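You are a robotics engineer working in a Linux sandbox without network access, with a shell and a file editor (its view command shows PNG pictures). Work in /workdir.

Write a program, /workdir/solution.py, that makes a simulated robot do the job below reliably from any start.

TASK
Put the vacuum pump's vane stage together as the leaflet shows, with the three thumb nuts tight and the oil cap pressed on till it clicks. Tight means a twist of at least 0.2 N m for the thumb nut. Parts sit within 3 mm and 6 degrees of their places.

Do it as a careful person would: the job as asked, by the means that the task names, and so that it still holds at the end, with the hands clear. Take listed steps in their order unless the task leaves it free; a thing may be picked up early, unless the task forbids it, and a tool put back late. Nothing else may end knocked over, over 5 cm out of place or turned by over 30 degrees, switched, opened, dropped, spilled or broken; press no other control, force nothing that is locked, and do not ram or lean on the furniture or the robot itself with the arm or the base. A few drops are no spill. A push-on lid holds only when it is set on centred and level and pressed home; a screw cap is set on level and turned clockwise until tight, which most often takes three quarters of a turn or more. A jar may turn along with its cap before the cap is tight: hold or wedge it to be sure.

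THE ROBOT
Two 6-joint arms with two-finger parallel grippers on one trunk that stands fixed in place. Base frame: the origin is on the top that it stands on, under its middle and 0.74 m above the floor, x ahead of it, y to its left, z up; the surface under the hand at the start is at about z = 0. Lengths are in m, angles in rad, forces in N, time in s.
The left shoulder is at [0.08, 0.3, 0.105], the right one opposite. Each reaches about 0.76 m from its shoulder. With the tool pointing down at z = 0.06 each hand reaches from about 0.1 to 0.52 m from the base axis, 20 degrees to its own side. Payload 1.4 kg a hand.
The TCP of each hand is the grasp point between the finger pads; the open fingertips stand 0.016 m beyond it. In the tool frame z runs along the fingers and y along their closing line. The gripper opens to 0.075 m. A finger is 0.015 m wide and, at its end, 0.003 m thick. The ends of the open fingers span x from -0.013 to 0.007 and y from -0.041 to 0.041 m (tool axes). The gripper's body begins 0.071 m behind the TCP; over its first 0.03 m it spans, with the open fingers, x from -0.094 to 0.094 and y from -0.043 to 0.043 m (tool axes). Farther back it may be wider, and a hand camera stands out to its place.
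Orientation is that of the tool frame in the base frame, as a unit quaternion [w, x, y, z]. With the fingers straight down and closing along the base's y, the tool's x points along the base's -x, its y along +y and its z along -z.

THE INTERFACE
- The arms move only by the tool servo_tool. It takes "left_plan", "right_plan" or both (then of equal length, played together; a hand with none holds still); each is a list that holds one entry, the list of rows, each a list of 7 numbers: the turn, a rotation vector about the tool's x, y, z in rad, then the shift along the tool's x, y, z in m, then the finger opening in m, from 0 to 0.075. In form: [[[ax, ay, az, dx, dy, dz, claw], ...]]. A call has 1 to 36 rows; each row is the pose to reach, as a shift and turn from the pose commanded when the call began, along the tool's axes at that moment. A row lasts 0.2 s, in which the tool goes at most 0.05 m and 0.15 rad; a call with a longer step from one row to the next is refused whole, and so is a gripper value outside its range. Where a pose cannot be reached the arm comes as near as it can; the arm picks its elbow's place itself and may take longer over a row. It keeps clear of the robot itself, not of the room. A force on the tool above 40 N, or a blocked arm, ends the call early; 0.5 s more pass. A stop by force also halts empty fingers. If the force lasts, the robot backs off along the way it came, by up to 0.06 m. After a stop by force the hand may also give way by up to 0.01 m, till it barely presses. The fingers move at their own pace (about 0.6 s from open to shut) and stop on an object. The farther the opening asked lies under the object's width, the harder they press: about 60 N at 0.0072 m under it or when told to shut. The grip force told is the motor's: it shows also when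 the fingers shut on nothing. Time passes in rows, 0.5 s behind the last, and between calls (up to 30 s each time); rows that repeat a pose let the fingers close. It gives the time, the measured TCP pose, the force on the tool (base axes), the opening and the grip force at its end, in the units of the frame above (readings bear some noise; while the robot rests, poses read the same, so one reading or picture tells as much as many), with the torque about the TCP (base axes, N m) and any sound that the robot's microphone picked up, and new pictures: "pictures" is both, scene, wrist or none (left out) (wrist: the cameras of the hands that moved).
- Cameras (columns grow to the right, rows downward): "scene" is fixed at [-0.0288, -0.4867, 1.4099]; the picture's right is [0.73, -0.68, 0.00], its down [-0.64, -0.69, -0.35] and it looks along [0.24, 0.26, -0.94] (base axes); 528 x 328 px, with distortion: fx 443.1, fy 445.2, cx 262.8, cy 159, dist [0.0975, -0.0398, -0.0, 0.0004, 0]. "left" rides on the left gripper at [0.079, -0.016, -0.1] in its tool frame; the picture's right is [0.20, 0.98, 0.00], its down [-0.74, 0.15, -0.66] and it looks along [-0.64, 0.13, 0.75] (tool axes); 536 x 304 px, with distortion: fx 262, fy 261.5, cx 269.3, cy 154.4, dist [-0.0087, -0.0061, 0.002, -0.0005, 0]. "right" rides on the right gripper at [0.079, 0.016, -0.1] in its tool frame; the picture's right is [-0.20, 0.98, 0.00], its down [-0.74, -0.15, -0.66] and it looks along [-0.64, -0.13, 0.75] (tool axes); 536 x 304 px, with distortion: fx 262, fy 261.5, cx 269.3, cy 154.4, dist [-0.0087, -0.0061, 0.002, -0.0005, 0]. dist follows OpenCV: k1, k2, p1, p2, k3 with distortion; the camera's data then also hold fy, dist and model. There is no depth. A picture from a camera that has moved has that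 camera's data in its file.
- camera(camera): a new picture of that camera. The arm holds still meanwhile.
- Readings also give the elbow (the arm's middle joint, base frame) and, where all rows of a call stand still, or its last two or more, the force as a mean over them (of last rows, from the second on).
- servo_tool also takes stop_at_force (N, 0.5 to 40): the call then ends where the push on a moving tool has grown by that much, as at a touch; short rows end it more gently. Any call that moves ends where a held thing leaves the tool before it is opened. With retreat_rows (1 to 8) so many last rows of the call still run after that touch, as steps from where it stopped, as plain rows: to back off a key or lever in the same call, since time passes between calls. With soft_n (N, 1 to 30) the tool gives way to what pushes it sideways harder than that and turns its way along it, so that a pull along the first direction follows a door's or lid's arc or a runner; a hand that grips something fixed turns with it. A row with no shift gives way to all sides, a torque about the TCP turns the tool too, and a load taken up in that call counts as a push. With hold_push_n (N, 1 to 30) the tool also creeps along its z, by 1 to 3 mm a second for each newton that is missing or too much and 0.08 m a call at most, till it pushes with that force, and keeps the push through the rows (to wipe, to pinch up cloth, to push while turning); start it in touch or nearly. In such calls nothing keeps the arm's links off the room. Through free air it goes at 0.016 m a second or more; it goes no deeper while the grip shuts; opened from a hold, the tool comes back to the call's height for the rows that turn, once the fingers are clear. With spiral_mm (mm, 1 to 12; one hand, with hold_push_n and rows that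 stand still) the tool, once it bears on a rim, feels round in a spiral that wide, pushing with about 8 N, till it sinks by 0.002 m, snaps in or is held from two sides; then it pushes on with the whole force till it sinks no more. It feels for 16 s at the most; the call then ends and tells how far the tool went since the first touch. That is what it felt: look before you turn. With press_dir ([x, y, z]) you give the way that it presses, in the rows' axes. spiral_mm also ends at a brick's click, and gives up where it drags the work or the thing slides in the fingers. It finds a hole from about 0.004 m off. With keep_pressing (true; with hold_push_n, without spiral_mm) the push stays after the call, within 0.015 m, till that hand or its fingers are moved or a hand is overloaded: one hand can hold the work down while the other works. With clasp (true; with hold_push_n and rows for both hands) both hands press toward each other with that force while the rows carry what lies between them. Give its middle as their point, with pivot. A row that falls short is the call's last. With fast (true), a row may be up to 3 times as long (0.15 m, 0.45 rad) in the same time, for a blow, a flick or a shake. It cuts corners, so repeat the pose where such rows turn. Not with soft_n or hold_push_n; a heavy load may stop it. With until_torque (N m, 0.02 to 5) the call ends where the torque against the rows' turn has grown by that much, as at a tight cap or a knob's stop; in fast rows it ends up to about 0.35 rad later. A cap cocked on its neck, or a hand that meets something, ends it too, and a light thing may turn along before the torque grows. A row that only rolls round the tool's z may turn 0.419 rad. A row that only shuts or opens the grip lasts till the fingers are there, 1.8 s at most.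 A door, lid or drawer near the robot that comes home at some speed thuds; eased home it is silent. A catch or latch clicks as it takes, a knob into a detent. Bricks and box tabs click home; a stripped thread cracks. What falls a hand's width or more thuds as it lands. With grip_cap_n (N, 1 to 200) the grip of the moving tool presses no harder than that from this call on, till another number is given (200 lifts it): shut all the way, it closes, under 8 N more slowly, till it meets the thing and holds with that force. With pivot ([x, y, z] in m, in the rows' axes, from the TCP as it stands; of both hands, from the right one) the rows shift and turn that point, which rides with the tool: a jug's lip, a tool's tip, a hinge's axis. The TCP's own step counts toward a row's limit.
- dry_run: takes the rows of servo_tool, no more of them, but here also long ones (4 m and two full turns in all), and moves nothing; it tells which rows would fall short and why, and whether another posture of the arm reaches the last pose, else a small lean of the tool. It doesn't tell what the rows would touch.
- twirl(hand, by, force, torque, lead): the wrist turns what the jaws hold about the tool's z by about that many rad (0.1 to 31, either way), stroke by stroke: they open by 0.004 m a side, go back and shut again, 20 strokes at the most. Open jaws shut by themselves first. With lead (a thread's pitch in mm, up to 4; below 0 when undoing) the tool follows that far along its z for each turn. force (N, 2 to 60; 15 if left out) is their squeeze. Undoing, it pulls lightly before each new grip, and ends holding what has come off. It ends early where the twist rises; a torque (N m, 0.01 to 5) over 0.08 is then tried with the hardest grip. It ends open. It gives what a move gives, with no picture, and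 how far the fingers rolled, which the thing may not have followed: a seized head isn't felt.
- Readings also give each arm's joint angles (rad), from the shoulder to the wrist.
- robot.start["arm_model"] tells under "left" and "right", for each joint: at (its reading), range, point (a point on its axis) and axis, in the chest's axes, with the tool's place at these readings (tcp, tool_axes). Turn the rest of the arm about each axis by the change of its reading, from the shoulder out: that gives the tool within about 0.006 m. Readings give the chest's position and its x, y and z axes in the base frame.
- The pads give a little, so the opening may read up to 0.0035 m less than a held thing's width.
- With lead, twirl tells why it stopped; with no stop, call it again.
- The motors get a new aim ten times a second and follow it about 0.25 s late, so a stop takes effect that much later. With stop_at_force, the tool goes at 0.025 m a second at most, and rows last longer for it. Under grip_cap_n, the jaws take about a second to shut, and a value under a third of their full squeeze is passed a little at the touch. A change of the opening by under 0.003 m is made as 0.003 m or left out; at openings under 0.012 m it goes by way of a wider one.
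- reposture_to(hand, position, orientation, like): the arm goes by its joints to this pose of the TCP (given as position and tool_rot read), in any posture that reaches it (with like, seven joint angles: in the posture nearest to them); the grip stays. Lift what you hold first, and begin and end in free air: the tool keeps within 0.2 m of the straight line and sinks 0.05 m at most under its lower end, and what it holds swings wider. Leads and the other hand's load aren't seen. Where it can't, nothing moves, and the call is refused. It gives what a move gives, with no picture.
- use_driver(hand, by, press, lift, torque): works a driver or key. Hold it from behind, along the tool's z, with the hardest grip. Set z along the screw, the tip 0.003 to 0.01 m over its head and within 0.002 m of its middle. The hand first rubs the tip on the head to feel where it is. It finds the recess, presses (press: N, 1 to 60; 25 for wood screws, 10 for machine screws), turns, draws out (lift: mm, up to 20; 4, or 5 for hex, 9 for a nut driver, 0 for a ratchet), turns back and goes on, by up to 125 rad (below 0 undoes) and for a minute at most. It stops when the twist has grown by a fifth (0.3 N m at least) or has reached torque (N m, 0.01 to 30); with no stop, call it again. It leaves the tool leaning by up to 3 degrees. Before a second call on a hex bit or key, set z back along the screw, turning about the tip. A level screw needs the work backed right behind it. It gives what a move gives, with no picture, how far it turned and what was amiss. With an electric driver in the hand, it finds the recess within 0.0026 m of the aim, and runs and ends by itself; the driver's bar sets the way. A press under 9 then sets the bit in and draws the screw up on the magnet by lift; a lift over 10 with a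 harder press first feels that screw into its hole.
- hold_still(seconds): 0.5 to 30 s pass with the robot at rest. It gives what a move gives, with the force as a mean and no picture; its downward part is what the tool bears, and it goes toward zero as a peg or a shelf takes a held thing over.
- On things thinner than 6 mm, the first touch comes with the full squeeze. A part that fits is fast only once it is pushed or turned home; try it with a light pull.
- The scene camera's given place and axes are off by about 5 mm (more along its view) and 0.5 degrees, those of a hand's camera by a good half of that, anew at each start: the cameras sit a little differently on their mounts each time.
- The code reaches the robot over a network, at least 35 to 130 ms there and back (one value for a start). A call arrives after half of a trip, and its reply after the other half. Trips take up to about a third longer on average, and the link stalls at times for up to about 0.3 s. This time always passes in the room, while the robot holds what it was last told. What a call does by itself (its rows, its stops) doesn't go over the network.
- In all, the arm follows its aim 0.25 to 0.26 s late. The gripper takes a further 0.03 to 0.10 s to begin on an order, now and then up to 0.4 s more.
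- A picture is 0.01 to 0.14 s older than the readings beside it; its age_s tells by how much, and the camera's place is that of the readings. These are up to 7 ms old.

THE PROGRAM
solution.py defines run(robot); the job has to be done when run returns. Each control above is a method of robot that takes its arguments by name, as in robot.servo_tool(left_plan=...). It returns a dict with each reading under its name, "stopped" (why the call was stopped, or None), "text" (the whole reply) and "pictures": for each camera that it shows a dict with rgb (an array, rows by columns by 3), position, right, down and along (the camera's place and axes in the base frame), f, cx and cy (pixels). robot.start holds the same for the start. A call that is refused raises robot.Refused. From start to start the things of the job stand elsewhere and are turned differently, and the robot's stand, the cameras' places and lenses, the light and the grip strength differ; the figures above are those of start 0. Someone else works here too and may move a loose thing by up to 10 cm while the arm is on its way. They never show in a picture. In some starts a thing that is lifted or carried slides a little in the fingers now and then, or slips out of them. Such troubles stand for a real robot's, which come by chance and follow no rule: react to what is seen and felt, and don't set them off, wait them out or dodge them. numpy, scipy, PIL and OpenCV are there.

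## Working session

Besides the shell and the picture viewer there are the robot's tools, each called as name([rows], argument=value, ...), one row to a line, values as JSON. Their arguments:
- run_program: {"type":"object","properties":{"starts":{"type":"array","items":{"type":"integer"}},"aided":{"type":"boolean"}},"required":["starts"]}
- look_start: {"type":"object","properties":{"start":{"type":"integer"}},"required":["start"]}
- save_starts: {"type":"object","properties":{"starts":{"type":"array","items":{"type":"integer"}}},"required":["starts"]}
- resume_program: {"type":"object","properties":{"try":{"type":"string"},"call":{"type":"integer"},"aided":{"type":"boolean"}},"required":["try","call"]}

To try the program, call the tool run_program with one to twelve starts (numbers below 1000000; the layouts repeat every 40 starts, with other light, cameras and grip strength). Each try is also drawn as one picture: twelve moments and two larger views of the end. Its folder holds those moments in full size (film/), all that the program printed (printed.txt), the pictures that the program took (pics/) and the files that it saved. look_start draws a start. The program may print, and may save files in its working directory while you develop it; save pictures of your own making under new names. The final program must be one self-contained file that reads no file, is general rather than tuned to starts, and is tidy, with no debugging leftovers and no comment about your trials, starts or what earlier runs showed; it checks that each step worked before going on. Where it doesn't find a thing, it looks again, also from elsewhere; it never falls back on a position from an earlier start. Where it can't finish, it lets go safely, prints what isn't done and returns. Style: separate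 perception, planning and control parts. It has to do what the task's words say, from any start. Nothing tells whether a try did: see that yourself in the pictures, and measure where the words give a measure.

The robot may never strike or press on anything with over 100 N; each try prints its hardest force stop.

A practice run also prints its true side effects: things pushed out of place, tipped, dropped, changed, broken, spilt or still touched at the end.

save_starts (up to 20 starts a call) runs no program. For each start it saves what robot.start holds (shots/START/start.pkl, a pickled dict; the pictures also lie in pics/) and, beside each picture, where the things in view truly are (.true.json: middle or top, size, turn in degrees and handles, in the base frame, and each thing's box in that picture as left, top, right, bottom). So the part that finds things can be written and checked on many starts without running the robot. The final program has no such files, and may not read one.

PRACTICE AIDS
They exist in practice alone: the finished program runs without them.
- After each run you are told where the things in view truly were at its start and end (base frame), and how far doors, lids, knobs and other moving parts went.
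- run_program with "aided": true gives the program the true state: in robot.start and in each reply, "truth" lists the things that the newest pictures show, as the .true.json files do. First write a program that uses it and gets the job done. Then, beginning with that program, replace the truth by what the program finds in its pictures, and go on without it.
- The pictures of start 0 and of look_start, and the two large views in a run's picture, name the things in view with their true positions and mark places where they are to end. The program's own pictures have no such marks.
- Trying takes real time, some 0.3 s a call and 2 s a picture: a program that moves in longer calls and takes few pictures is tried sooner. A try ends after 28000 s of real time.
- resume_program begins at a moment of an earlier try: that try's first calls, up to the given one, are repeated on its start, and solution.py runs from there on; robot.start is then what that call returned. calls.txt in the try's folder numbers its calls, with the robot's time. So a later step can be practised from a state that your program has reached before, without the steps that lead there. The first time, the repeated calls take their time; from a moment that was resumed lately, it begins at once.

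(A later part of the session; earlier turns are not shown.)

```bash
cd /workdir; cat src/60_control.py
```

```text
# ======================================================================================
# Control: moving one arm against the friction of its joints
# ======================================================================================

def read_pose(reply, name):
    w, x, y, z = reply[name + "_tool_rot"]
    return pose(Rotation.from_quat([x, y, z, w]).as_matrix(), reply[name + "_position"])


def read_joints(reply, hand):
    """The joint readings, sharpened by the tool's pose, which is told with more digits."""
    q = np.array(reply[hand.name + "_joint angles"])[[0, 1, 3, 4, 5, 6]]
    T, told = hand.chain.tool(q), read_pose(reply, hand.name)
    miss = np.r_[untwist(told @ inverse(T))[:3], told[:3, 3] - T[:3, 3]]
    J, weight = hand.chain.jacobian(q, T[:3, 3]), np.repeat([8e-4, 1e-4], 3) ** -2
    return q + np.linalg.solve(J.T @ (J * weight[:, None]) + np.eye(6) / 7e-4 ** 2, J.T @ (weight * miss))


STIFFNESS = np.array([80.0, 80, 80, 10, 10, 10])  # of the joints, in N m per rad
SCATTER = np.array([2.1, 3.6, 4.2, 3.3, 2.3, 2.8]) * 1e-3  # of where they come to rest


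class Lag:
    """A joint stops short of its aim by its friction, and droops under weight. This learns by how
    much, with a small Kalman filter for each joint."""

    def __init__(self, hand):
        self.hand = hand
        # Columns: friction, its growth with reach, droop, its growth with reach and with the load.
        self.terms = MM * np.array([[10, 0, 0, 0, 0], [20, 60, -2, -10, -120], [21, 20, -4, -30, -120],
                                    [24, 0, 0, 0, -980], [22, 0, 0, 0, -980], [18, 0, 0, 0, -980]])
        sigma = abs(self.terms) * 0.25 + MM * np.array([1, 15, 3, 25, 0])
        self.cov = sigma[:, :, None] ** 2 * np.eye(5)

    def causes(self, q, heading):
        own, load = self.hand.levers(q)
        own = own - [0, 0.25, 0.25, 0, 0, 0]
        return np.stack(np.broadcast_arrays(heading, heading * own, 1, own, load), -1)

    def aim(self, q, heading=0.0):
        """The aim that brings the joints to q, each coming from the side that its heading tells."""
        return q + (self.causes(q, heading) * self.terms).sum(-1)

    def learn(self, miss, heading, driven, scatter):
        self.cov[:, [0, 2], [0, 2]] += 0.0005 ** 2
        for j, causes in zip(np.flatnonzero(driven), self.causes(self.hand.q, heading)[driven]):
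            gain = self.cov[j] @ causes / (causes @ self.cov[j] @ causes + scatter ** 2 + 0.1 * miss[j] ** 2)
            self.terms[j] -= gain * miss[j]
            self.cov[j] -= np.outer(gain, causes @ self.cov[j])


class Arm:
    """Turns joint paths into rows for one arm, and passes what it is told on to the world."""

    def __init__(self, robot, world, hand):
        self.robot, self.world, self.hand, self.name = robot, world, hand, hand.name
        self.lag, self.command, self.opening, self.clicked = Lag(hand), None, 0.075, False
        self.take(robot.start)

    def take(self, reply):
        """Passes a reply's readings and pictures on to the world."""
        self.reply = reply
        self.clicked |= any(sound in str(reply.get("heard")) for sound in ("snap", "click"))
        for hand in self.world.hands.values():
            hand.moved_to(read_joints(reply, hand))
            hand.gap = reply[hand.name + "_finger_gap"]
        if reply.get("stopped") or any("out of reach" in key for key in reply):
            self.command = None
        if self.hand.held is not None and (self.hand.gap < 0.5 * self.hand.held_gap or "left the tool" in str(reply["stopped"])):
            self.world.lose(self.hand.held)
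            raise Trouble("it slipped out of the fingers")
        if reply is not self.robot.start and self.name in (reply.get("pictures") or {}):
            self.world.look(self.hand, reply["pictures"][self.name])

    def anchor(self):
        """Makes the commanded pose, which the rows count from, a known one."""
        T = self.hand.chain.tool(self.lag.aim(self.hand.q))
        x, y, z, w = Rotation.from_matrix(T[:3, :3]).as_quat().tolist()
        with contextlib.suppress(self.robot.Refused):
            self.take(self.robot.reposture_to(hand=self.name, position=T[:3, 3].tolist(), orientation=[w, x, y, z]))
        self.command = T

    def send(self, aims, look=False, openings=None, **options):
        """Runs through the joint aims, one row each, with more rows where a step is too long."""
        if self.command is None:
            self.anchor()
        chain = self.hand.chain
        openings = np.broadcast_to(self.opening if openings is None else openings, len(aims))
        rows, last = [], self.command
        for T, opening in zip(chain.tool(np.asarray(aims)), openings):
            step = untwist(inverse(last) @ T)
            count = int(max(norm(step[:3]) / 0.148, norm(step[3:]) / 0.049)) + 1
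            rows += [(last @ twist(step * k / count), float(opening)) for k in range(1, count + 1)]
            last = T
        self.opening = float(openings[-1])
        while rows and self.command is not None:
            now, rows = rows[:36], rows[36:]
            plan = [[*untwist(inverse(self.command) @ T).tolist(), opening] for T, opening in now]
            self.command = now[-1][0]
            self.take(self.robot.servo_tool(**{self.name + "_plan": [plan]}, **options,
                                            pictures="wrist" if look and not rows else "none"))
        return self.command is not None

    def paced(self, path, stride):
        """The path cut into rows of even length that start and end gently."""
        T = self.hand.chain.tool(path)
        turn = np.arccos(np.clip((np.einsum("nij,nij->n", T[1:, :3, :3], T[:-1, :3, :3]) - 1) / 2, -1, 1))
        along = np.r_[0, np.cumsum(np.maximum(norm(np.diff(T[:, :3, 3], axis=0)) / stride, turn / 0.125))]
        marks = np.cumsum(np.r_[0.5, np.ones(max(0, int(np.ceil(along[-1] - 1)))), 0.5])
        return np.array([np.interp(marks / marks[-1] * along[-1], along, joint) for joint in path.T]).T

    def follow(self, path, stride=0.04, look=False, learn=True, **options):
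        """Follows a path of joint vectors that begins where the arm is."""
        start = self.hand.q
        marks = self.paced(np.asarray(path), stride)
        steps = np.diff(marks, axis=0, prepend=start[None])
        heading = np.clip(steps / 0.0008, -1, 1)
        aims = self.lag.aim(np.r_[[start], marks, marks[-1:], marks[-1:]], np.r_[heading[:1], heading, heading[-1:], 0 * heading[:1]])
        done = self.send(np.clip(aims, JOINT_LOW + 0.003, JOINT_HIGH - 0.003), look, **options)
        trace("follow", self, start, marks, aims, learn)
        miss = self.hand.q - marks[-1]
        far = abs(marks[-1] - start).max() > 0.4
        if done and learn:
            driven = (abs(heading[-1]) == 1) & (abs(marks[-1] - start) > 0.004) & (abs(miss) < 0.02)
            self.lag.learn(miss, heading[-1], driven, 0.01 if far else 0.004)
        if far or learn and abs(miss).max() > 0.015:
            self.command = None
        return done

    def line_to(self, tool):
        """The path that takes the true tool straight to a pose."""
        start = self.hand.pose()
        step = untwist(inverse(start) @ tool)
        count = int(max(norm(step[:3]) / 0.1, norm(step[3:]) / 0.01)) + 1
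        path = self.hand.joints_for(np.array([start @ twist(step * k / count) for k in range(1, count + 1)]))
        if joint_margin(path).min() < -0.04:
            raise Trouble("the arm cannot reach that pose")
        return np.r_[[self.hand.q], path]

    def move(self, tool, stride=0.012, **options):
        return self.follow(self.line_to(tool), stride, **options)

    def nudge(self, tool, point, tolerance, **options):
        """Corrects a small miss of a point that rides with the tool. Each joint that moves comes to
        rest a little at random, so only those move that are worth it."""
        hand = self.hand
        change = tool @ inverse(hand.pose())
        miss = np.r_[untwist(change)[:3], apply(change, point[None])[0] - point] / tolerance
        if norm(miss) > 6:
            return self.move(tool, **options)
        J = hand.chain.jacobian(hand.q + hand.error(hand.q), point) / tolerance[:, None]
        choices = []
        for moving in itertools.product((0, 1), repeat=6):
            A = J * moving
            step = np.linalg.solve(A.T @ A + np.eye(6) / 0.05 ** 2, A.T @ miss)
            outside = max(0.0, -joint_margin(hand.q + step))
            choices.append((np.sum((A @ step - miss) ** 2) + np.sum((A * SCATTER) ** 2) + 1e3 * outside, step))
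        return self.follow([hand.q, hand.q + min(choices[1:], key=lambda choice: choice[0])[1]], **options)

    def rise(self, height, **options):
        return self.move(shift(0, 0, height) @ self.hand.pose(), **options)

    def can_follow(self, path):
        """Asks the robot whether it would let the arm go along a path."""
        if self.command is None:
            self.anchor()
        tools = self.hand.chain.tool(self.lag.aim(path[np.linspace(0, len(path) - 1, min(len(path), 36)).astype(int)]))
        plan = [[*untwist(inverse(self.command) @ T).tolist(), self.opening] for T in tools]
        return "fall short" not in self.robot.dry_run(**{self.name + "_plan": [plan]})["text"]

    def press(self, force, look=True):
        """Pushes straight down with a force, by aiming each joint past its place, and lets up again."""
        hand = self.hand
        torque = hand.chain.jacobian(hand.q + hand.error(hand.q), hand.pose()[:3, 3])[5] * -force
        shares = np.r_[np.linspace(0, 1, 7)[1:], 1, 1, 1][:, None]
        self.send(self.lag.aim(hand.q + shares * torque / STIFFNESS, np.clip(torque, -1, 1)))
        pressed = self.reply
        self.rest(rows=2, look=look)
        return pressed

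    def wring(self, path, torque):
        """Turns what the fingers hold clockwise along a path: briskly till it gets stiff, then in small
        steps till it withstands a torque at rest. Returns the most that it withstood."""
        hand, most = self.hand, 0.0
        if self.follow(path, learn=False, until_torque=0.2):
            return most
        fine = np.insert(path, range(1, len(path)), (path[1:] + path[:-1]) / 2, axis=0)
        for k in range(norm(fine - hand.q).argmin() + 1, len(fine)):
            self.send([self.lag.aim(fine[k], np.clip((fine[k] - fine[k - 1]) / 0.002, -1, 1))] * 3)
            wound_up = yaw_of(hand.chain.tool(hand.q) @ inverse(hand.chain.tool(fine[k]))) * STIFFNESS[5]
            most = max(most, min(self.reply[self.name + "_ft_torque"][2], wound_up + 0.1))
            trace("wring", k, self.reply[self.name + "_ft_torque"][2], round(wound_up, 2))
            if most >= torque:
                break
        return most

    def is_gripping(self):
        return self.opening == 0 and self.hand.gap > 0.002

    def shut_on(self, width):
        self.rest(0.0, rows=4)
        trace("gap", self.hand.gap / MM, width / MM)
        if abs(self.hand.gap + MM - width) > 3 * MM:
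            raise Trouble("the fingers missed it")

    def open_by(self, width):
        self.rest(min(self.hand.gap + width, 0.075), rows=3)

    def feel_in(self, force, radius):
        """Presses down and feels round in a spiral till the held thing sinks."""
        reply = self.robot.servo_tool(**{self.name + "_plan": [[[0.0] * 6 + [self.opening]] * 2]}, hold_push_n=force,
                                      spiral_mm=radius / MM, press_dir=(-self.hand.pose()[2, :3]).tolist(), pictures="wrist")
        self.command = None
        self.take(reply)

    def rest(self, opening=None, rows=1, look=False, **options):
        """Stays put, perhaps to move the fingers or to take a picture."""
        return self.send([self.lag.aim(self.hand.q)] * rows, look, opening, **options)
```

```bash
cd /workdir; cat src/30_perception.py
```

```text
# ======================================================================================
# Perception: one Kalman filter holds the errors of both arms and the poses of all things.
# It is fed by fitting the edges of the shapes to the pictures.
# ======================================================================================

def spread(tilt, yaw, across, height):
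    """Standard deviations of a pose, from degrees and mm."""
    return np.array([tilt * DEG, tilt * DEG, yaw * DEG, across * MM, across * MM, height * MM])


def seen_from(T, sigma):
    """Standard deviations along the base's axes, told along the axes of the pose T."""
    return np.sqrt(np.square(sigma).reshape(2, 3) @ T[:3, :3] ** 2).ravel()


def batches(count, size):
    return [slice(start, start + size) for start in range(0, count, size)]


class Belief:
    """The joint covariance of all estimates. Each estimate keeps its own mean."""

    def __init__(self):
        self.cov, self.members = np.zeros((0, 0)), []

    def add(self, member, size):
        self.cov = np.pad(self.cov, (0, size))
        self.members.append(member)
        return np.arange(len(self.cov) - size, len(self.cov))

    def loosen(self, slot, sigma, keep=1.0):
        self.cov[slot] *= np.reshape(keep, (-1, 1))
        self.cov[:, slot] *= keep
        self.cov[slot, slot] += np.square(sigma)

    def relation(self, a, b):
        """The pose of frame b in frame a, and how it depends on the estimates."""
        Tb = b.pose()
        return inverse(a.pose()) @ Tb, adjoint(inverse(Tb)) @ (b.jacobian() - a.jacobian())

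    def update(self, a, b, measured, information, pull=np.zeros(6)):
        """Takes in a measurement of the pose of b in a."""
        total = np.zeros(len(self.cov))
        for _ in range(3):
            T, J = self.relation(a, b)
            gain = self.cov @ J.T @ np.linalg.inv(np.eye(6) + information @ J @ self.cov @ J.T)
            step = gain @ (pull + information @ (untwist(inverse(T) @ measured) + J @ total)) - total
            for member in self.members:
                member.correct(step[member.slot])
            total += step
            if abs(step).max() < 2e-3:
                break
        self.cov -= gain @ information @ J @ self.cov
        self.cov = (self.cov + self.cov.T) / 2


class Frame:
    """An estimated pose, relative to a parent frame or to the base frame."""

    def __init__(self, belief, parent=None, local=np.eye(4), sigma=np.zeros(6)):
        self.belief, self.slot = belief, belief.add(self, 6)
        self.put(parent, local, sigma)

    def put(self, parent, local, sigma):
        self.parent, self.local = parent, local
        self.belief.loosen(self.slot, sigma, keep=0.0)

    def correct(self, step):
        self.local = self.local @ twist(step)

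    def pose(self):
        return self.local if self.parent is None else self.parent.pose() @ self.local

    def jacobian(self):
        J = np.zeros((6, len(self.belief.cov))) if self.parent is None else self.parent.jacobian()
        J[:, self.slot] += adjoint(self.pose())
        return J


class Hand:
    """Where the tool truly is: each joint differs from its reading by an offset, by sag under
    weight and by some slack that changes as the arm moves."""

    SLACK = np.full(6, 2.5e-3)

    def __init__(self, belief, name):
        side = 1 if name == "left" else -1
        self.belief, self.name, self.chain = belief, name, Chain(side)
        self.slot, self.errors = belief.add(self, 18), np.zeros((3, 6))
        belief.loosen(self.slot, np.r_[np.full(6, 0.04), np.full(6, 0.04), self.SLACK])
        self.q, self.gap, self.held, self.held_gap, self.finger_looks = None, 0.075, None, 0.0, 0
        axes = Rotation.from_matrix(np.array([[0.203 * side, 0.9792, 0], [-0.7385, 0.1531 * side, -0.6567],
                                              [-0.643, 0.1333 * side, 0.7542]]).T).as_matrix()
        self.camera = Frame(belief, self, pose(axes, [0.0787, -0.0164 * side, -0.1002]), spread(0.25, 0.25, 2.5, 3))

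    def correct(self, step):
        self.errors += step.reshape(3, 6)

    def moved_to(self, q):
        if self.q is not None:
            keep = np.exp(-(abs(q - self.q) + 0.02 * np.tanh(norm(q - self.q) / 0.01)) / 0.25)
            self.errors[2] *= keep
            self.belief.loosen(self.slot[12:], self.SLACK * np.sqrt(1 - keep ** 2), keep)
        self.q = q

    def levers(self, q):
        """On each joint: the lever of the gripper's own weight, and the moment of its load in kg m."""
        own = self.chain.lever(q, (-0.035, 0, -0.1))
        if self.held is None:
            return own, 0 * own
        return own, self.held.kind.weight * self.chain.lever(q, self.held.local[:3, 3] + 0.012 * self.held.local[:3, 2])

    def strain(self, q):
        own, load = self.levers(q)
        return own + load / 0.7

    def error(self, q):
        return self.errors[0] + self.errors[1] * self.strain(q) + self.errors[2]

    def pose_at(self, q):
        return self.chain.tool(q + self.error(q))

    def pose(self):
        return self.pose_at(self.q)

    def joints_for(self, T):
        """The joint readings at which the tool truly has the pose (or poses) T."""
        true = self.chain.joints(T)
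        return true - self.error(true - self.error(true))

    def jacobian(self, q=None):
        q = self.q if q is None else q
        J = np.zeros((6, len(self.belief.cov)))
        by_joint = self.chain.jacobian(q + self.error(q), np.zeros(3))
        J[:, self.slot] = np.c_[by_joint, by_joint * self.strain(q), by_joint]
        return J

    def doubt(self, q, frame):
        """The standard deviation of the TCP's place against a frame, with the joints at q."""
        J = (adjoint(inverse(self.pose_at(q))) @ (frame.jacobian() - self.jacobian(q)))[3:]
        return np.sqrt(np.trace(J @ self.belief.cov @ J.T))

    def fingers(self):
        return finger_shape(self.gap, self.camera.local[1, 3])


class Picture:
    """A picture with its lens, prepared for finding edges."""

    def __init__(self, data, covered_rows=0):
        self.rgb = data["rgb"].astype(np.float32)
        self.focal = np.float32([data["f"], data.get("fy", data["f"])])
        self.centre = np.float32([data["cx"], data["cy"]])
        self.dist = np.float32(data.get("dist", np.zeros(5)))
        self.size = np.array([self.rgb.shape[1], self.rgb.shape[0] - covered_rows])
        r, g, b = np.moveaxis(self.rgb, 2, 0)
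        self.channels = np.dstack([cv2.GaussianBlur((r + g + b) / 3, (0, 0), 0.6),
                                   cv2.GaussianBlur(1.3 * (r - g), (0, 0), 0.9),
                                   cv2.GaussianBlur(0.4 * (r + g) - 0.8 * b, (0, 0), 0.9)])
        self.slopes = [cv2.Sobel(self.channels, -1, *d) / 8 for d in ((1, 0), (0, 1))]
        self.grain = max(0.6, float(np.median(norm(self.slopes[0]))))
        self.maps = {}

    def project(self, points):
        p = points[..., :2] / np.maximum(points[..., 2:], 1e-3)
        x, y = p[..., 0], p[..., 1]
        k1, k2, p1, p2, _ = self.dist
        r2 = np.minimum(x * x + y * y, 2.0)
        k = 1 + k1 * r2 + k2 * r2 * r2
        bent = np.stack([x * k + 2 * p1 * x * y + p2 * (r2 + 2 * x * x), y * k + p1 * (r2 + 2 * y * y) + 2 * p2 * x * y], -1)
        return bent * self.focal + self.centre

    def shows(self, uv, border=2):
        return ((uv > border) & (uv < self.size - 1 - border)).all(-1)

    def sample(self, image, uv, interpolation=cv2.INTER_LINEAR):
        return cv2.remap(image, uv.astype(np.float32), None, interpolation, borderMode=cv2.BORDER_REPLICATE)

    def colours(self, points):
        """Red, green and blue around each of some points that are given in the camera's frame."""
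        u, v = np.clip(self.project(points) + 0.5, 0, self.size - 1).astype(int).T
        return cv2.GaussianBlur(self.rgb, (0, 0), 2.5)[v, u].T

    def nearest_edges(self, uv, normals, reach):
        """The offset of the best edge along each normal, and its weight from 0 (none) to 1."""
        offsets = np.arange(-reach - 1, reach + 1.01, 0.5)
        beside = np.c_[-normals[:, 1], normals[:, 0]]
        line = uv[:, None] + offsets[:, None] * normals[:, None]
        profile = sum(self.sample(self.channels, line + k * beside[:, None], cv2.INTER_CUBIC) for k in (-1, 0, 1)) / 3
        slope = norm(profile[:, 2:] - profile[:, :-2])
        before, peak, after, offsets = slope[:, :-2], slope[:, 1:-1], slope[:, 2:], offsets[2:-2]
        is_edge = (peak >= before) & (peak > after) & (peak > 2 * self.grain)
        merit = is_edge * np.sqrt(peak) * np.exp(-0.5 * (offsets / (0.7 * reach)) ** 2)
        best = np.arange(len(uv)), merit.argmax(1)
        a, b, c = before[best], peak[best], after[best]
        return (offsets[best[1]] + 0.25 * (a - c) / np.minimum(a - 2 * b + c, -1e-6),
                is_edge[best] * b / (b + 4 * self.grain))

    def edge_maps(self, blur):
        """For eight directions of the normal: how much each pixel looks like such an edge."""
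        if None not in self.maps:
            across = [norm(self.slopes[0] * np.cos(a) + self.slopes[1] * np.sin(a)) for a in np.arange(8) * np.pi / 8]
            strength = [np.maximum(across[k] - across[k - 4], 0).astype(np.float32) for k in range(8)]
            self.maps[None] = [s / (s + 4 * self.grain) for s in strength]
        if blur not in self.maps:
            box = np.ones((2 * int(blur / 1.5) + 1,) * 2)
            maps = np.array([cv2.GaussianBlur(cv2.dilate(m, box), (0, 0), 0.7 * blur) for m in self.maps[None]])
            maps[:, [0, self.size[1] - 1]] = maps[:, :, [0, -1]] = 0.15
            self.maps[blur] = maps
        return self.maps[blur]

    def edge_score(self, uv, normals, blur):
        """The mean of the edge maps over the last axis of the points."""
        direction = np.round(np.arctan2(normals[..., 1], normals[..., 0]) * 8 / np.pi).astype(int) % 8
        u, v = (np.clip(uv[..., k] + 0.5, 0, self.size[k] - 1).astype(int) for k in (0, 1))
        return self.edge_maps(blur)[direction, v, u].mean(-1)


class Outline:
    """The edges of a shape that a picture should show when the shape has the pose T in the camera.
    Blockers are other shapes with their poses in the camera."""

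    def __init__(self, picture, shape, T, blockers=(), most=700):
        self.picture = picture
        eye = inverse(T)[:3, 3]
        points, tangents = shape.edges(eye)
        seen = apply(T, points)
        uv = picture.project(seen)
        length = norm(picture.project(seen + MM * tangents @ T[:3, :3].T) - uv) * (seen[:, 2] > 0.03) * picture.shows(uv)
        self.spacing = max(2.0, length.sum() / most)
        chosen = np.flatnonzero(np.diff(np.floor(np.cumsum(length) / self.spacing), prepend=0))
        chosen = chosen[~shape.hides(points[chosen], eye, -0.2 * MM)]
        for other, pose_of_other in blockers:
            into = inverse(pose_of_other)
            chosen = chosen[~other.hides(apply(into, seen[chosen]), into[:3, 3], 0.7 * MM)]
        self.points, self.tangents = points[chosen], tangents[chosen]
        self.length = len(chosen) * self.spacing

    def at(self, T):
        """Pixels, unit normals, and how the pixels move with a small twist of the shape."""
        seen = apply(T, self.points)
        depth = np.maximum(seen[:, 2], 0.02)
        lens = np.zeros((len(seen), 2, 3))
        lens[:, 0, 0] = lens[:, 1, 1] = 1
        lens[:, :, 2] = -seen[:, :2] / depth[:, None]
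        by_shift = (lens * self.picture.focal[:, None] / depth[:, None, None]) @ T[:3, :3]
        along = unit(np.einsum("nij,nj->ni", by_shift, self.tangents))
        by_turn = np.cross(self.points[:, None], by_shift)
        return self.picture.project(seen), np.c_[along[:, 1], -along[:, 0]], np.concatenate([by_turn, by_shift], 2)

    def search(self, T, cov, count=3):
        """The few poses, within the spread cov about T, that lay the outline best on edges."""
        uv, normals, J = (a[::max(1, len(self.points) // 160)] for a in self.at(T))
        root = np.linalg.cholesky(cov + 1e-12 * np.eye(6))
        _, pixels, ways = np.linalg.svd(np.einsum("ni,nij->nj", normals, J @ root) / np.sqrt(len(uv)), full_matrices=False)
        step = 1.5
        while np.prod(2 * np.floor(3.2 * pixels / step) + 1) > 60000:
            step *= 1.1
        axes = [np.arange(-n, n + 1) * step / max(p, 1e-9) for p, n in zip(pixels, np.floor(3.2 * pixels / step))]
        grid = np.stack(np.meshgrid(*axes), -1).reshape(-1, len(axes))
        grid = grid[norm(grid) < 3.5]
        twists = grid @ ways @ root.T
        score = np.concatenate([self.picture.edge_score(uv + np.tensordot(twists[batch], J, (1, 2)), normals, round(step / 1.5))
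                                for batch in batches(len(grid), 500)]) * (1 - 0.012 * norm(grid) ** 2)
        found, least = [], 0.85 * score.max()
        while len(found) < count and score.max() >= least:
            best = score.argmax()
            found.append(T @ twist(twists[best]))
            score[norm((grid - grid[best]) * pixels) < 1.6 * step] = -1
        return found

    def refine(self, T, prior, cov, reaches):
        """Pulls the outline onto the edges nearby; the prior pose holds it with the spread cov."""
        stiffness = np.linalg.inv(cov + 1e-12 * np.eye(6))
        for reach in reaches:
            uv, normals, J = self.at(T)
            offsets, weights = self.picture.nearest_edges(uv, normals, reach)
            J = np.einsum("ni,nij->nj", normals, J)
            step = np.zeros(6)
            for _ in range(2):
                robust = weights / (1 + ((offsets - J @ step) / (0.3 * reach)) ** 2)
                information = J.T @ (J * robust[:, None]) * self.spacing
                pull = J.T @ (robust * offsets) * self.spacing
                step = np.linalg.solve(information + stiffness, pull + stiffness @ untwist(inverse(T) @ prior))
            T = T @ twist(step)
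        support = np.mean(np.minimum(1.5 * weights, 1) * np.exp(-0.5 * ((offsets - J @ step) / 0.6) ** 2))
        return Sighting(T, information, pull - information @ step, support, self.length)


class Sighting:
    """A pose fitted to a picture: how well it is pinned down, and what share of the outline agrees."""

    def __init__(self, T, information, pull, support, length):
        soften = np.linalg.inv(np.eye(6) + information * spread(0.06, 0.06, 0.08, 0.08) ** 2)
        self.T, self.information, self.pull = T, soften @ information, soften @ pull
        self.support, self.length = support, length

    def surprise(self, prior, cov):
        """How badly this disagrees with a prior pose of the spread cov (a chi-square)."""
        miss = untwist(inverse(prior) @ self.T)
        return miss @ np.linalg.solve(np.eye(6) + self.information @ cov, self.information @ miss)


def fit_shape(picture, shape, prior, cov, blockers=()):
    """Fits a shape to a picture near its expected pose in the camera; None if it is out of sight."""
    outline = Outline(picture, shape, prior, blockers)
    if outline.length < 24:
        return None
    tries = [outline.refine(T, prior, cov, (3, 2)) for T in outline.search(prior, cov)]
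    best = max(tries, key=lambda t: t.support - t.surprise(prior, cov) / outline.length)
    outline = Outline(picture, shape, best.T, blockers)
    return outline.refine(best.T, prior, cov, (2, 1.5, 1.5)) if outline.length >= 24 else None


def room_in_view(points):
    """How far points (in the frame of a hand's camera) lie inside the part of its view that the
    shut fingers leave free."""
    x, y, z = np.moveaxis(points, -1, 0)
    past_fingers = np.maximum(0.85 * abs(x) - 0.53 * (y + 0.2 * z), -y - 0.2 * z)
    return np.minimum.reduce([z - abs(x), y + 0.58 * z, 0.4 * z - y, past_fingers])


def scan(picture, camera, shape, rest, places, yaws, count):
    """The few placements of a resting shape that lay its upper edges best on edges of the picture."""
    eye = apply(inverse(rest), 10 * Z[None])[0]
    points, tangents = shape.edges(eye)
    upper = np.flatnonzero(~shape.hides(points + 3 * MM * unit(eye), eye, 0.1 * MM))
    upper = upper[np.argsort(np.arange(len(upper)) * 0.618 % 1)]
    into, turns = inverse(camera), spin(Z, yaws) @ rest
    offsets = (apply(turns, points[upper]) @ into[:3, :3].T).astype(np.float32)
    ways = (tangents[upper] @ np.swapaxes(into[:3, :3] @ turns[:, :3, :3], 1, 2)).astype(np.float32)
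    origins = apply(into, places).astype(np.float32)
    place, yaw = np.divmod(np.arange(len(places) * len(yaws), dtype=np.int32), len(yaws))
    for used, kept in ((6, 60000), (20, 4000), (150, 1000)):
        scores = []
        for batch in batches(len(place), 40000 // used):
            seen, way = origins[place[batch], None] + offsets[yaw[batch], :used], ways[yaw[batch], :used]
            along = way[..., :2] * seen[..., 2:] - seen[..., :2] * way[..., 2:]
            scores.append(picture.edge_score(picture.project(seen), along[..., ::-1] * np.float32([1, -1]), 2))
        score = np.concatenate(scores)
        best = np.flatnonzero(score >= np.quantile(score, max(0.0, 1 - kept / len(score))))
        best = best[np.argsort(-score[best])]
        place, yaw = place[best], yaw[best]
    found = []
    while len(found) < count and len(place):
        found.append(shift(places[place[0]]) @ turns[yaw[0]])
        turned = abs((yaws[yaw] - yaws[yaw[0]] + np.pi) % (2 * np.pi) - np.pi)
        other = (norm(places[place] - places[place[0]]) > 0.008 + 0.1 * shape.radius) | (turned > 0.4)
        place, yaw = place[other], yaw[other]
    return found
```

```bash
cd /workdir; cat src/20_shapes.py
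```

```text
# ======================================================================================
# Shapes: the solids and the visible edges of the things (given in mm, kept in m)
# ======================================================================================

class Hull:
    """A convex solid."""

    def __init__(self, corners):
        self.corners = np.array(corners, float)
        planes = np.unique(ConvexHull(self.corners).equations.round(7), axis=0)
        self.normals, self.offsets = planes[:, :3], planes[:, 3]

    def distance(self, points):
        return (points @ self.normals.T + self.offsets).max(-1)

    def hides(self, points, eye, grow):
        height = points @ self.normals.T + self.offsets - grow
        rate = (eye - points) @ self.normals.T
        crossing = -height / np.where(abs(rate) < 1e-12, 1e-12, rate)
        entry = np.where(rate <= -1e-12, crossing, 0).max(1)
        leave = np.where(rate > -1e-12, crossing, 1).min(1)
        return np.maximum(entry, 0) < np.minimum(leave, 1)


class Tube:
    """An upright cylinder, hollow if it has a bore."""

    def __init__(self, x, y, radius, bore, low, high):
        self.centre, self.radius, self.bore, self.low, self.high = np.array([x, y]), radius, bore, low, high
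        self.corners = np.array([[x + radius * np.cos(a), y + radius * np.sin(a), z]
                                 for a in np.arange(8) * np.pi / 4 for z in (low, high)])

    def distance(self, points):
        r = norm(points[..., :2] - self.centre)
        across = np.maximum(r - self.radius, self.bore - r) if self.bore else r - self.radius
        along = np.maximum(self.low - points[..., 2], points[..., 2] - self.high)
        return np.hypot(np.maximum(across, 0), np.maximum(along, 0)) + np.minimum(np.maximum(across, along), 0)

    def hides(self, points, eye, grow):
        ray = eye - points
        rise = np.where(abs(ray[:, 2]) < 1e-12, 1e-12, ray[:, 2])
        a, b = (self.low - grow - points[:, 2]) / rise, (self.high + grow - points[:, 2]) / rise
        entry, leave = np.maximum(np.minimum(a, b), 0), np.minimum(np.maximum(a, b), 1)
        start, way = points[:, :2] - self.centre, ray[:, :2]
        nearest = np.clip(-(start * way).sum(1) / np.maximum((way * way).sum(1), 1e-12), entry, leave)
        r_near, r_in, r_out = (norm(start + t[:, None] * way) for t in (nearest, entry, leave))
        in_wall = np.maximum(r_in, r_out) > self.bore - grow if self.bore else True
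        return (entry < leave) & (r_near < self.radius + grow) & in_wall


class Shape:
    """Solids, sharp edges (as points 1 mm apart), and what shows only against the background: the
    sides of upright cylinders, and the far half of their rounded rims."""

    def __init__(self):
        self.solids, self.sides, self.rounded = [], [], []
        self.points, self.tangents = np.zeros((0, 3)), np.zeros((0, 3))

    def add_edge(self, points, tangents):
        self.points = np.r_[self.points, points * MM]
        self.tangents = np.r_[self.tangents, tangents]

    def line(self, *corners):
        for a, b in zip(np.array(corners[:-1], float), np.array(corners[1:], float)):
            t = np.arange(0.75, norm(b - a) - 0.5, 1.0)[:, None]
            self.add_edge(a + t * unit(b - a), np.tile(unit(b - a), (len(t), 1)))

    def rectangle(self, x0, x1, y0, y1, z):
        self.line((x0, y0, z), (x1, y0, z), (x1, y1, z), (x0, y1, z), (x0, y0, z))

    def circle(self, x, y, z, radius, outside=()):
        """A level circle, less its arcs that lie inside the discs (x, y, radius)."""
        a = np.linspace(0, 2 * np.pi, int(2 * np.pi * radius), endpoint=False)
        points = np.c_[x + radius * np.cos(a), y + radius * np.sin(a), z + 0 * a]
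        keep = np.ones(len(a), bool)
        for disc in outside:
            keep &= norm(points[:, :2] - disc[:2]) > disc[2] - 0.01
        self.add_edge(points[keep], np.c_[-np.sin(a), np.cos(a), 0 * a][keep])

    def block(self, x0, x1, y0, y1, z0, z1, top=True, uprights=True, foot=False):
        self.solids.append(Hull(np.array(list(itertools.product((x0, x1), (y0, y1), (z0, z1)))) * MM))
        for z in [z1] * top + [z0] * foot:
            self.rectangle(x0, x1, y0, y1, z)
        for x, y in itertools.product((x0, x1), (y0, y1)) if uprights else ():
            self.line((x, y, z0), (x, y, z1))

    def cylinder(self, x, y, radius, z0, z1, bore=0.0, top=True, foot=False, sides=True, outside=()):
        self.solids.append(Tube(*np.array([x, y, radius, bore, z0, z1]) * MM))
        for z in [z1] * top + [z0] * foot:
            self.circle(x, y, z, radius, outside)
        if sides:
            self.sides.append(self.solids[-1])

    def finish(self):
        self.corners = np.concatenate([solid.corners for solid in self.solids])
        self.middle = (self.corners.min(0) + self.corners.max(0)) / 2
        self.radius = norm(self.corners - self.middle).max()
        return self

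    def edges(self, eye):
        """Edge points and their directions as seen from eye, whether hidden or not."""
        points, tangents = [self.points], [self.tangents]
        for tube in self.sides:
            away = eye[:2] - tube.centre
            spread = np.arccos(min(1.0, tube.radius / max(norm(away), 1e-9)))
            z = np.arange(tube.low + 0.75 * MM, tube.high - 0.5 * MM, MM)
            for a in np.arctan2(away[1], away[0]) + np.array([-spread, spread]):
                rim = tube.centre + tube.radius * np.array([np.cos(a), np.sin(a)])
                points.append(np.c_[np.tile(rim, (len(z), 1)), z])
                tangents.append(np.tile(Z, (len(z), 1)))
            if tube in self.rounded:
                a = np.arctan2(away[1], away[0]) + np.arange(spread, 2 * np.pi - spread, MM / tube.radius)
                points.append(np.c_[tube.centre + tube.radius * np.c_[np.cos(a), np.sin(a)], tube.high + 0 * a])
                tangents.append(np.c_[-np.sin(a), np.cos(a), 0 * a])
        return np.concatenate(points), np.concatenate(tangents)

    def hides(self, points, eye, grow):
        hidden = np.zeros(len(points), bool)
        for solid in self.solids:
            hidden |= solid.hides(points, eye, grow)
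        return hidden

    def distance(self, points):
        return np.min([solid.distance(points) for solid in self.solids], axis=0)


def on_bolt_circle(*degrees):
    return [(47.0 * np.cos(a * DEG), 47.0 * np.sin(a * DEG)) for a in degrees]


STUDS = on_bolt_circle(0, 120, 240)
DOWELS = on_bolt_circle(60, 300)
SHAFT = (-3.0, 0.0)
PLATE_MM, STUD_MM, STAGE_MM, COVER_MM = 52.0, 51.0, 28.0, 8.5
PIN_PLACES = [(0, -22, 4), (0, 22, 4)]
VANE_PLACES = [(0, y, 4) for y in (-57, -19, 19, 57)]


def pump_shape():
    """The origin is the middle of the bolt circle, on top of the plate."""
    s = Shape()
    s.block(-61, 61, -62, 62, -15.3, 0, foot=True)
    s.block(-59.5, 59.5, -60.7, 60.7, -44.3, -15.3, top=False)
    s.block(-65, 65, -88, 88, -PLATE_MM, -44.3, uprights=False)
    s.block(SHAFT[0] - 4.6, SHAFT[0] + 4.6, -4.6, 4.6, 0, 24.5)
    for x, y in STUDS:
        s.cylinder(x, y, 3.9, 0, STUD_MM)
    for x, y in DOWELS:
        s.circle(x, y, 0, 4.77)
    return s.finish()


def lugged_disc(s, radius, bore, height, lugs, lug_radius, hole_radius):
    discs = [(0, 0, radius)] + [(x, y, lug_radius) for x, y in lugs]
    s.cylinder(0, 0, radius, 0, height, bore=bore, foot=True, outside=discs)
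    for x, y in lugs:
        s.cylinder(x, y, lug_radius, 0, height, foot=True, outside=discs)
        s.circle(x, y, height, hole_radius)


def ring_shape():
    s = Shape()
    lugged_disc(s, 38.1, 30.3, STAGE_MM, STUDS + DOWELS, 10.15, 4.9)
    s.circle(0, 0, STAGE_MM, 30.3)
    s.circle(0, 0, 0, 30.3)
    return s.finish()


def cover_shape():
    s = Shape()
    lugged_disc(s, 38.2, 0, COVER_MM, STUDS, 10.8, 4.5)
    s.cylinder(0, 0, 13, COVER_MM, 23.2, foot=True)
    s.cylinder(0, 0, 5.9, 23.2, 31, foot=True)
    return s.finish()


def rotor_shape():
    s = Shape()
    s.cylinder(0, 0, 26, 0, STAGE_MM, foot=True)
    s.rectangle(-5.23, 5.23, -5.23, 5.23, STAGE_MM)
    slot = np.array([[25.8, -3.29, STAGE_MM], [9.7, -3.29, STAGE_MM], [9.7, 3.29, STAGE_MM], [25.8, 3.29, STAGE_MM]])
    for quarter in spin(Z, np.arange(4) * np.pi / 2):
        s.line(*apply(quarter, slot))
    return s.finish()


def pin_shape():
    s = Shape()
    s.cylinder(0, 0, 3.92, 0.8, 33, foot=True)
    s.circle(0, 0, 34, 3.1)
    return s.finish()


def vane_shape():
    s = Shape()
    s.block(-7.7, 7.7, -2.8, 2.8, 0, 27, foot=True)
    return s.finish()


def nut_shape():
    s = Shape()
    s.cylinder(0, 0, 8.5, 0, 11.3, top=False, foot=True)
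    s.cylinder(0, 0, 13, 11.3, 22, top=False, foot=True)
    s.circle(0, 0, 22, 12.4)
    s.circle(0, 0, 22, 4.35)
    return s.finish()


def cap_shape():
    s = Shape()
    s.cylinder(0, 0, 11, 0, 14.6, top=False, foot=True)
    s.rounded.append(s.solids[0])
    s.cylinder(0, 0, 9.5, 14.6, 16, sides=False)
    return s.finish()


def rack_shape(width, length, height, foot_length):
    s = Shape()
    s.block(-width, width, -length, length, 4, height)
    s.block(-12, 12, -foot_length, foot_length, 0, 4, uprights=False)
    return s.finish()


def leaflet_shape():
    """A board that leans back on a prop."""
    s = Shape()
    s.solids.append(Hull(np.array([(x, y, z) for y in (-210, 210) for x, z in ((-96, 0), (96, 0), (96, 265))]) * MM))
    s.line((-96, -210, 1), (96, -210, 265), (96, 210, 265), (-96, 210, 1), (-96, -210, 1))
    return s.finish()


# Levels of a finger from its tip backward: z, the x of its back edge, its thickness.
FINGER = np.array([[15, -6.7, 2.8], [-12.2, -29.8, 7.5], [-48.7, -65, 22.5], [-70, -93, 24.5]])
FINGER_FRONT = 5.7


def finger_shape(gap, camera_y):
    """Both fingers in the tool frame, with the edges that the hand's camera sees well."""
    s = Shape()
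    for side in (-1, 1):
        def corner(x, y, z):
            return x, side * (gap / MM / 2 + y), z
        levels = [[corner(x, y, z) for x in (FINGER_FRONT, back) for y in (0, thick)] for z, back, thick in FINGER]
        s.solids += [Hull(np.array(a + b) * MM) for a, b in zip(levels, levels[1:])]
        tip = corner(5.52, 0, 14.96)
        s.line(tip, corner(5.52, 2.8, 14.96), corner(5.75, 7.52, -12.23), corner(5.94, 22.53, -48.66))
        if gap > 12 * MM and gap / 2 - side * camera_y > 4 * MM:
            s.line(tip, corner(-6.73, 0, 14.75), corner(-29.76, 0.78, -12), corner(-55.27, 2.67, -40))
    return s.finish()


def hand_spheres(gap):
    """Spheres (x, y, z, radius) in the tool frame that fill the fingers, the gripper and its camera."""
    spheres = []
    for z in (13.5, 10, 6, 1, -5, -12, -20, -30, -42, -56):
        back, thick = (np.interp(-z, -FINGER[:, 0], FINGER[:, k]) for k in (1, 2))
        r = thick / 2
        for x in np.linspace(FINGER_FRONT - r, back + r, int((FINGER_FRONT - back) / max(1.6 * r, 5)) + 1):
            spheres += [(x, side * (gap / MM / 2 + r), z, r) for side in (-1, 1)]
    spheres += [(x, y, -86, 18) for x in (-78, -44, -10) for y in (-48, -16, 16, 48)]
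    spheres += [(x, y, -104, 24) for x in (30, 72) for y in (-18, 18)]
    spheres += [(-44, 0, z, 40) for z in (-125, -166)]
    return np.array(spheres) * MM
```

```bash
cd /workdir; cat dev/harness.py dev/full.py dev/res.py dev/cp.py dev/ed.py build.py; cat dev/rep; ls runs | tail -12
```

```text
import pickle as _pk, time as _time, traceback as _tb
np.set_printoptions(precision=2,suppress=True,linewidth=200)
class _Log:
    def __init__(s,name): s.f=open(name,'wb')
    def append(s,x): _pk.dump(x,s.f); s.f.flush()
LOG=_Log('calls.pkl'); EV=_Log('events.pkl'); _out=open('trace.txt','w'); NCALL=[0]
def say(*a):
    print(f'[{NCALL[0]}]',*a,file=_out,flush=True)
def trace(what,*a):
    if what=='sight':
        hand,thing,fit,T,cov=a
        if fit is not None:
            d=untwist(inverse(T)@fit.T)
            say(f'     see {thing.name[:9]:9s} sup {fit.support:.2f} len {fit.length:4.0f} chi {fit.surprise(T,cov):5.1f}',np.r_[d[:3]/DEG,d[3:]/MM].round(1))
            EV.append(dict(ev='sight',n=NCALL[0],hand=hand.name,name=thing.name,prior=T,fit=fit.T,info=fit.information,support=fit.support,length=fit.length,q=hand.q,gap=hand.gap,load=hand.held.kind.weight if hand.held else 0,
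                held=thing.parent is hand,idx=thing.slot[0],blockers=[(getattr(next((k for k in KINDS_() if k.shape is s),None),'name',None),P) for s,P in W[0].blockers(hand,thing)]))
    elif what=='follow':
        arm,start,marks,aims,learn=a
        EV.append(dict(ev='follow',n=NCALL[0],hand=arm.name,start=start,marks=marks,aims=aims,end=arm.hand.q,load=arm.hand.held.kind.weight if arm.hand.held else 0,learn=learn))
    else: say(what,*a)
def KINDS_(): return [v for v in globals().values() if isinstance(v,Kind)]
W=[None]
class Logged:
    def __init__(s,robot): s.robot=robot; s.start=robot.start; s.Refused=robot.Refused; LOG.append(('start',{'n0':0},robot.start))
    def __getattr__(s,name):
        def call(**k):
            t=_time.time()
            try: r=getattr(s.robot,name)(**k)
            except s.robot.Refused as e:
                LOG.append((name,k,str(e))); NCALL[0]+=1; say('REFUSED',name,e); raise
            LOG.append((name,k,r)); NCALL[0]+=1
            if name=='dry_run': say('  dry',r['text'][:130]); NCALL[0]-=0; return r
            h=k.get('hand') or ('left' if 'left_plan' in k else 'right')
            known=('stopped','text','time_s','pictures','truth','chest position','chest axes')
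            extra={a:b for a,b in r.items() if a not in known and not a.startswith(('left_','right_')) and 'joints allow' not in a}
            say(f"  {name} {h} rows {len(k.get(h+'_plan',[[]])[0])} t {r.get('time_s')} gap {r.get(h+'_finger_gap')} F {r.get(h+'_ft_force')} M {r.get(h+'_ft_torque')}",r.get('stopped') or '',extra or '')
            return r
        return call
def dump(): pass
def checkpoint(job):
    arms=list(job.arms.values()); keep=[(a.robot,a.reply) for a in arms]
    for a in arms: a.robot=None; a.reply=None
    pic=job.world.picture; job.world.picture=None
    class P(_pk.Pickler):
        def persistent_id(s,o):
            for n,v in globals().items():
                if isinstance(v,Kind) and (o is v or o is v.shape): return n+('' if o is v else '.shape')
                if isinstance(v,type) and o is v: return n
    P(open(f'cp{NCALL[0]}.pkl','wb')).dump(job)
    for a,(x,y) in zip(arms,keep): a.robot=x; a.reply=y
    job.world.picture=pic; say('CHECKPOINT')
def restore(path,robot):
    class U(_pk.Unpickler):
        def persistent_load(s,n): return eval(n)
    job=U(open(path,'rb')).load(); W[0]=job.world
    for a in job.arms.values(): a.robot=robot; a.reply=robot.start
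    NCALL[0]=int(path.split('cp')[-1].split('.')[0]); open('n0','w').write(str(NCALL[0])); return job
def tru(arm,name=None):
    return [(t['name'][-5:],[round(c*1e3) for c in t['centre']],t['yaw'],t['tilt']) for t in arm.reply.get('truth',[]) if (t['name'].endswith(name) if name else abs(t['centre'][0]-.3)<.06 and t['centre'][2]>.05)]

def dev_run(robot,resume=None,first=None):
    robot=Logged(robot)
    job=restore(resume,robot) if resume else Job(robot); W[0]=job.world
    try:
        if resume:
            job.world.lost_near=getattr(job.world,'lost_near',None)
            for h in job.world.hands.values(): h.held_gap=getattr(h,'held_gap',0)
            if not hasattr(job,'to_do'): job.to_do={k:n-sum(t.fitted for t in job.world.all(k)) for k,n in PARTS.items()}
        else: job.survey(); checkpoint(job)
        if first: first(job)
        skip={k:PARTS[k]-n for k,n in job.to_do.items()}
        for seat in job.seats():
            if skip[seat.kind]: skip[seat.kind]-=1; continue
            job.complete(seat); say('DONE',seat.kind.name);  checkpoint(job); dump()
    except Exception: say(_tb.format_exc()); print(_tb.format_exc()[-150:])
    try:
        job.finish()
        if 'truth' in robot.start: robot.camera(camera='scene')
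    except Exception: say(_tb.format_exc()); print(_tb.format_exc()[-150:])
    dump()
run=dev_run
def run(robot): dev_run(robot,'/workdir/runs/020_start0/cp175.pkl')
import sys,glob,pickle; sys.path.insert(0,'/workdir/dev')
from view import *
def job_at(run,n):
    r,_,st=str(run).partition(':'); d=glob.glob(f'/workdir/runs/{int(r):03d}_start{st or "*"}')[0]
    ns=[int(f.split('cp')[-1][:-4]) for f in glob.glob(d+'/cp*.pkl')]; n=max(k for k in ns if k<=n)
    class U(pickle.Unpickler):
        def persistent_load(s,n): return eval('sol.'+n)
    return U(open(f'{d}/cp{n}.pkl','rb')).load()
np.set_printoptions(precision=2,suppress=True,linewidth=200)
def sub(f,a,b):
    f='/workdir/'+f; s=open(f).read(); assert s.count(a)==1,(f,a,s.count(a)); open(f,'w').write(s.replace(a,b))
def span(f,a,b,new):
    f='/workdir/'+f; s=open(f).read(); i=s.index(a); j=s.index(b,i) if b else len(s); open(f,'w').write(s[:i]+new+s[j:])
G,S,K,P,W,L,C,J=['src/'+n+'.py' for n in ('10_geometry','20_shapes','25_kinds','30_perception','35_world','50_planning','60_control','70_job')]
import glob,sys
src=[open(f).read().rstrip()+'\n' for f in sorted(glob.glob('/workdir/src/*.py'))]
code='\n\n'.join(src)
open('/workdir/dev/sol.py','w').write(code)
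if len(sys.argv)>1:
    if sys.argv[1]=='clean': open('/workdir/solution.py','w').write(code)
    else: open('/workdir/solution.py','w').write(code+'\n\n'+''.join(open('/workdir/dev/'+f+'.py').read()+'\n' for f in ['harness']+sys.argv[1:] if f!='dev'))
#!/bin/bash
# usage: rep RUN  -- one-line summaries of all starts of a run
for d in $(ls -dv /workdir/runs/$(printf %03d $1)_start*); do
f=$d/trace.txt
echo "== ${d##*_} calls $(tail -1 $f | cut -d']' -f1 | tr -d '[') done $(grep -c DONE $f) spirals $(grep -c '] spiral' $f) tamps $(grep -c tamped $f) | $(grep -o 'stroke 0\.[2-9][0-9]' $f | cut -d' ' -f2 | tr '\n' ' ')"
grep -e TROUBLE -e MOVED -e Error -e REFUSED -e "heard" -e "stopped in" -e "out of reach" $f | grep -v -e "it sank" -e "torque grew" -e "'snap'" | sed -E 's/servo_tool (left|right) rows [0-9]+ t [0-9.]+//; s/M \[[^]]*\]//; s/  */ /g' | cut -c1-${COLS:-150} | head -${N:-12}
done
024_start0
025_start0
026_start1
026_start12
026_start14
026_start23
026_start27
026_start3
026_start34
026_start39
026_start7
026_start8
```

```bash
cd /workdir; dev/tr 026:34 0 40 | cut -c1-200 | head -60; cat dev/sim.py dev/layouts.py
```

```text
import sys; sys.path.insert(0,'/workdir/dev')
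from sol import *
import layouts
np.set_printoptions(precision=2,suppress=True,linewidth=200)
KN={'slotted rotor':ROTOR,'stator ring':RING,'end cover':COVER,'thumb nut':NUT,'oil cap':CAP}
def world_of(s):
    w=World(); y0=layouts.Y0[s%40]; y0=.3 if y0 is None else y0
    for h in w.hands.values(): h.q=PARKED.copy()
    z=np.zeros(6); w.pump=w.add(PUMP,shift(.3,y0,.052),z)
    r=w.add(PIN_RACK,shift(.38,y0+.31,0),z)
    for p in PIN_PLACES: w.add(PIN,shift(np.array(p)*MM),z,r)
    r=w.add(VANE_RACK,shift(.23,y0-.24,0),z)
    for p in VANE_PLACES: w.add(VANE,shift(np.array(p)*MM),z,r)
    w.leaflet=shift(5,0,0)
    for t in layouts.layout(s):
        if t['name'] in KN: w.add(KN[t['name']],shift(*t['centre'][:2],0)@spin(Z,(t['yaw']+90)*DEG),z)
        if t['name']=='leaflet': w.leaflet=shift(*t['centre'][:2],0)@spin(Z,(t['yaw']+90)*DEG)
    return w
WEDGE=Hull([[x,y,z] for y in(-.21,.21) for x,z in((-.0965,0),(.0965,0),(.0965,.265))])
import json,numpy as np
Y0=[-.1,-.2,0,-.1,None,0,0,-.15,.2,-.05,0,-.05,.3,-.1,-.1,-.1,-.1,-.1,.3,.1,.1,-.2,-.1,-.15,-.1,0,0,-.05,0,.1,0,0,-.1,.1,-.3,0,-.05,0,-.1,-.2]
def layout(s):
    T={}
    for c in('scene','left','right'):
        for t in json.load(open(f'/workdir/shots/{s%40}/pics/000_{c}.true.json'))['things']: T[(t['name'],tuple(t['centre']))]=t
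    return list(T.values())ls: cannot access '/workdir/runs/022_start34': No such file or directory
awk: fatal: cannot open file `/trace.txt' for reading: No such file or directory
```

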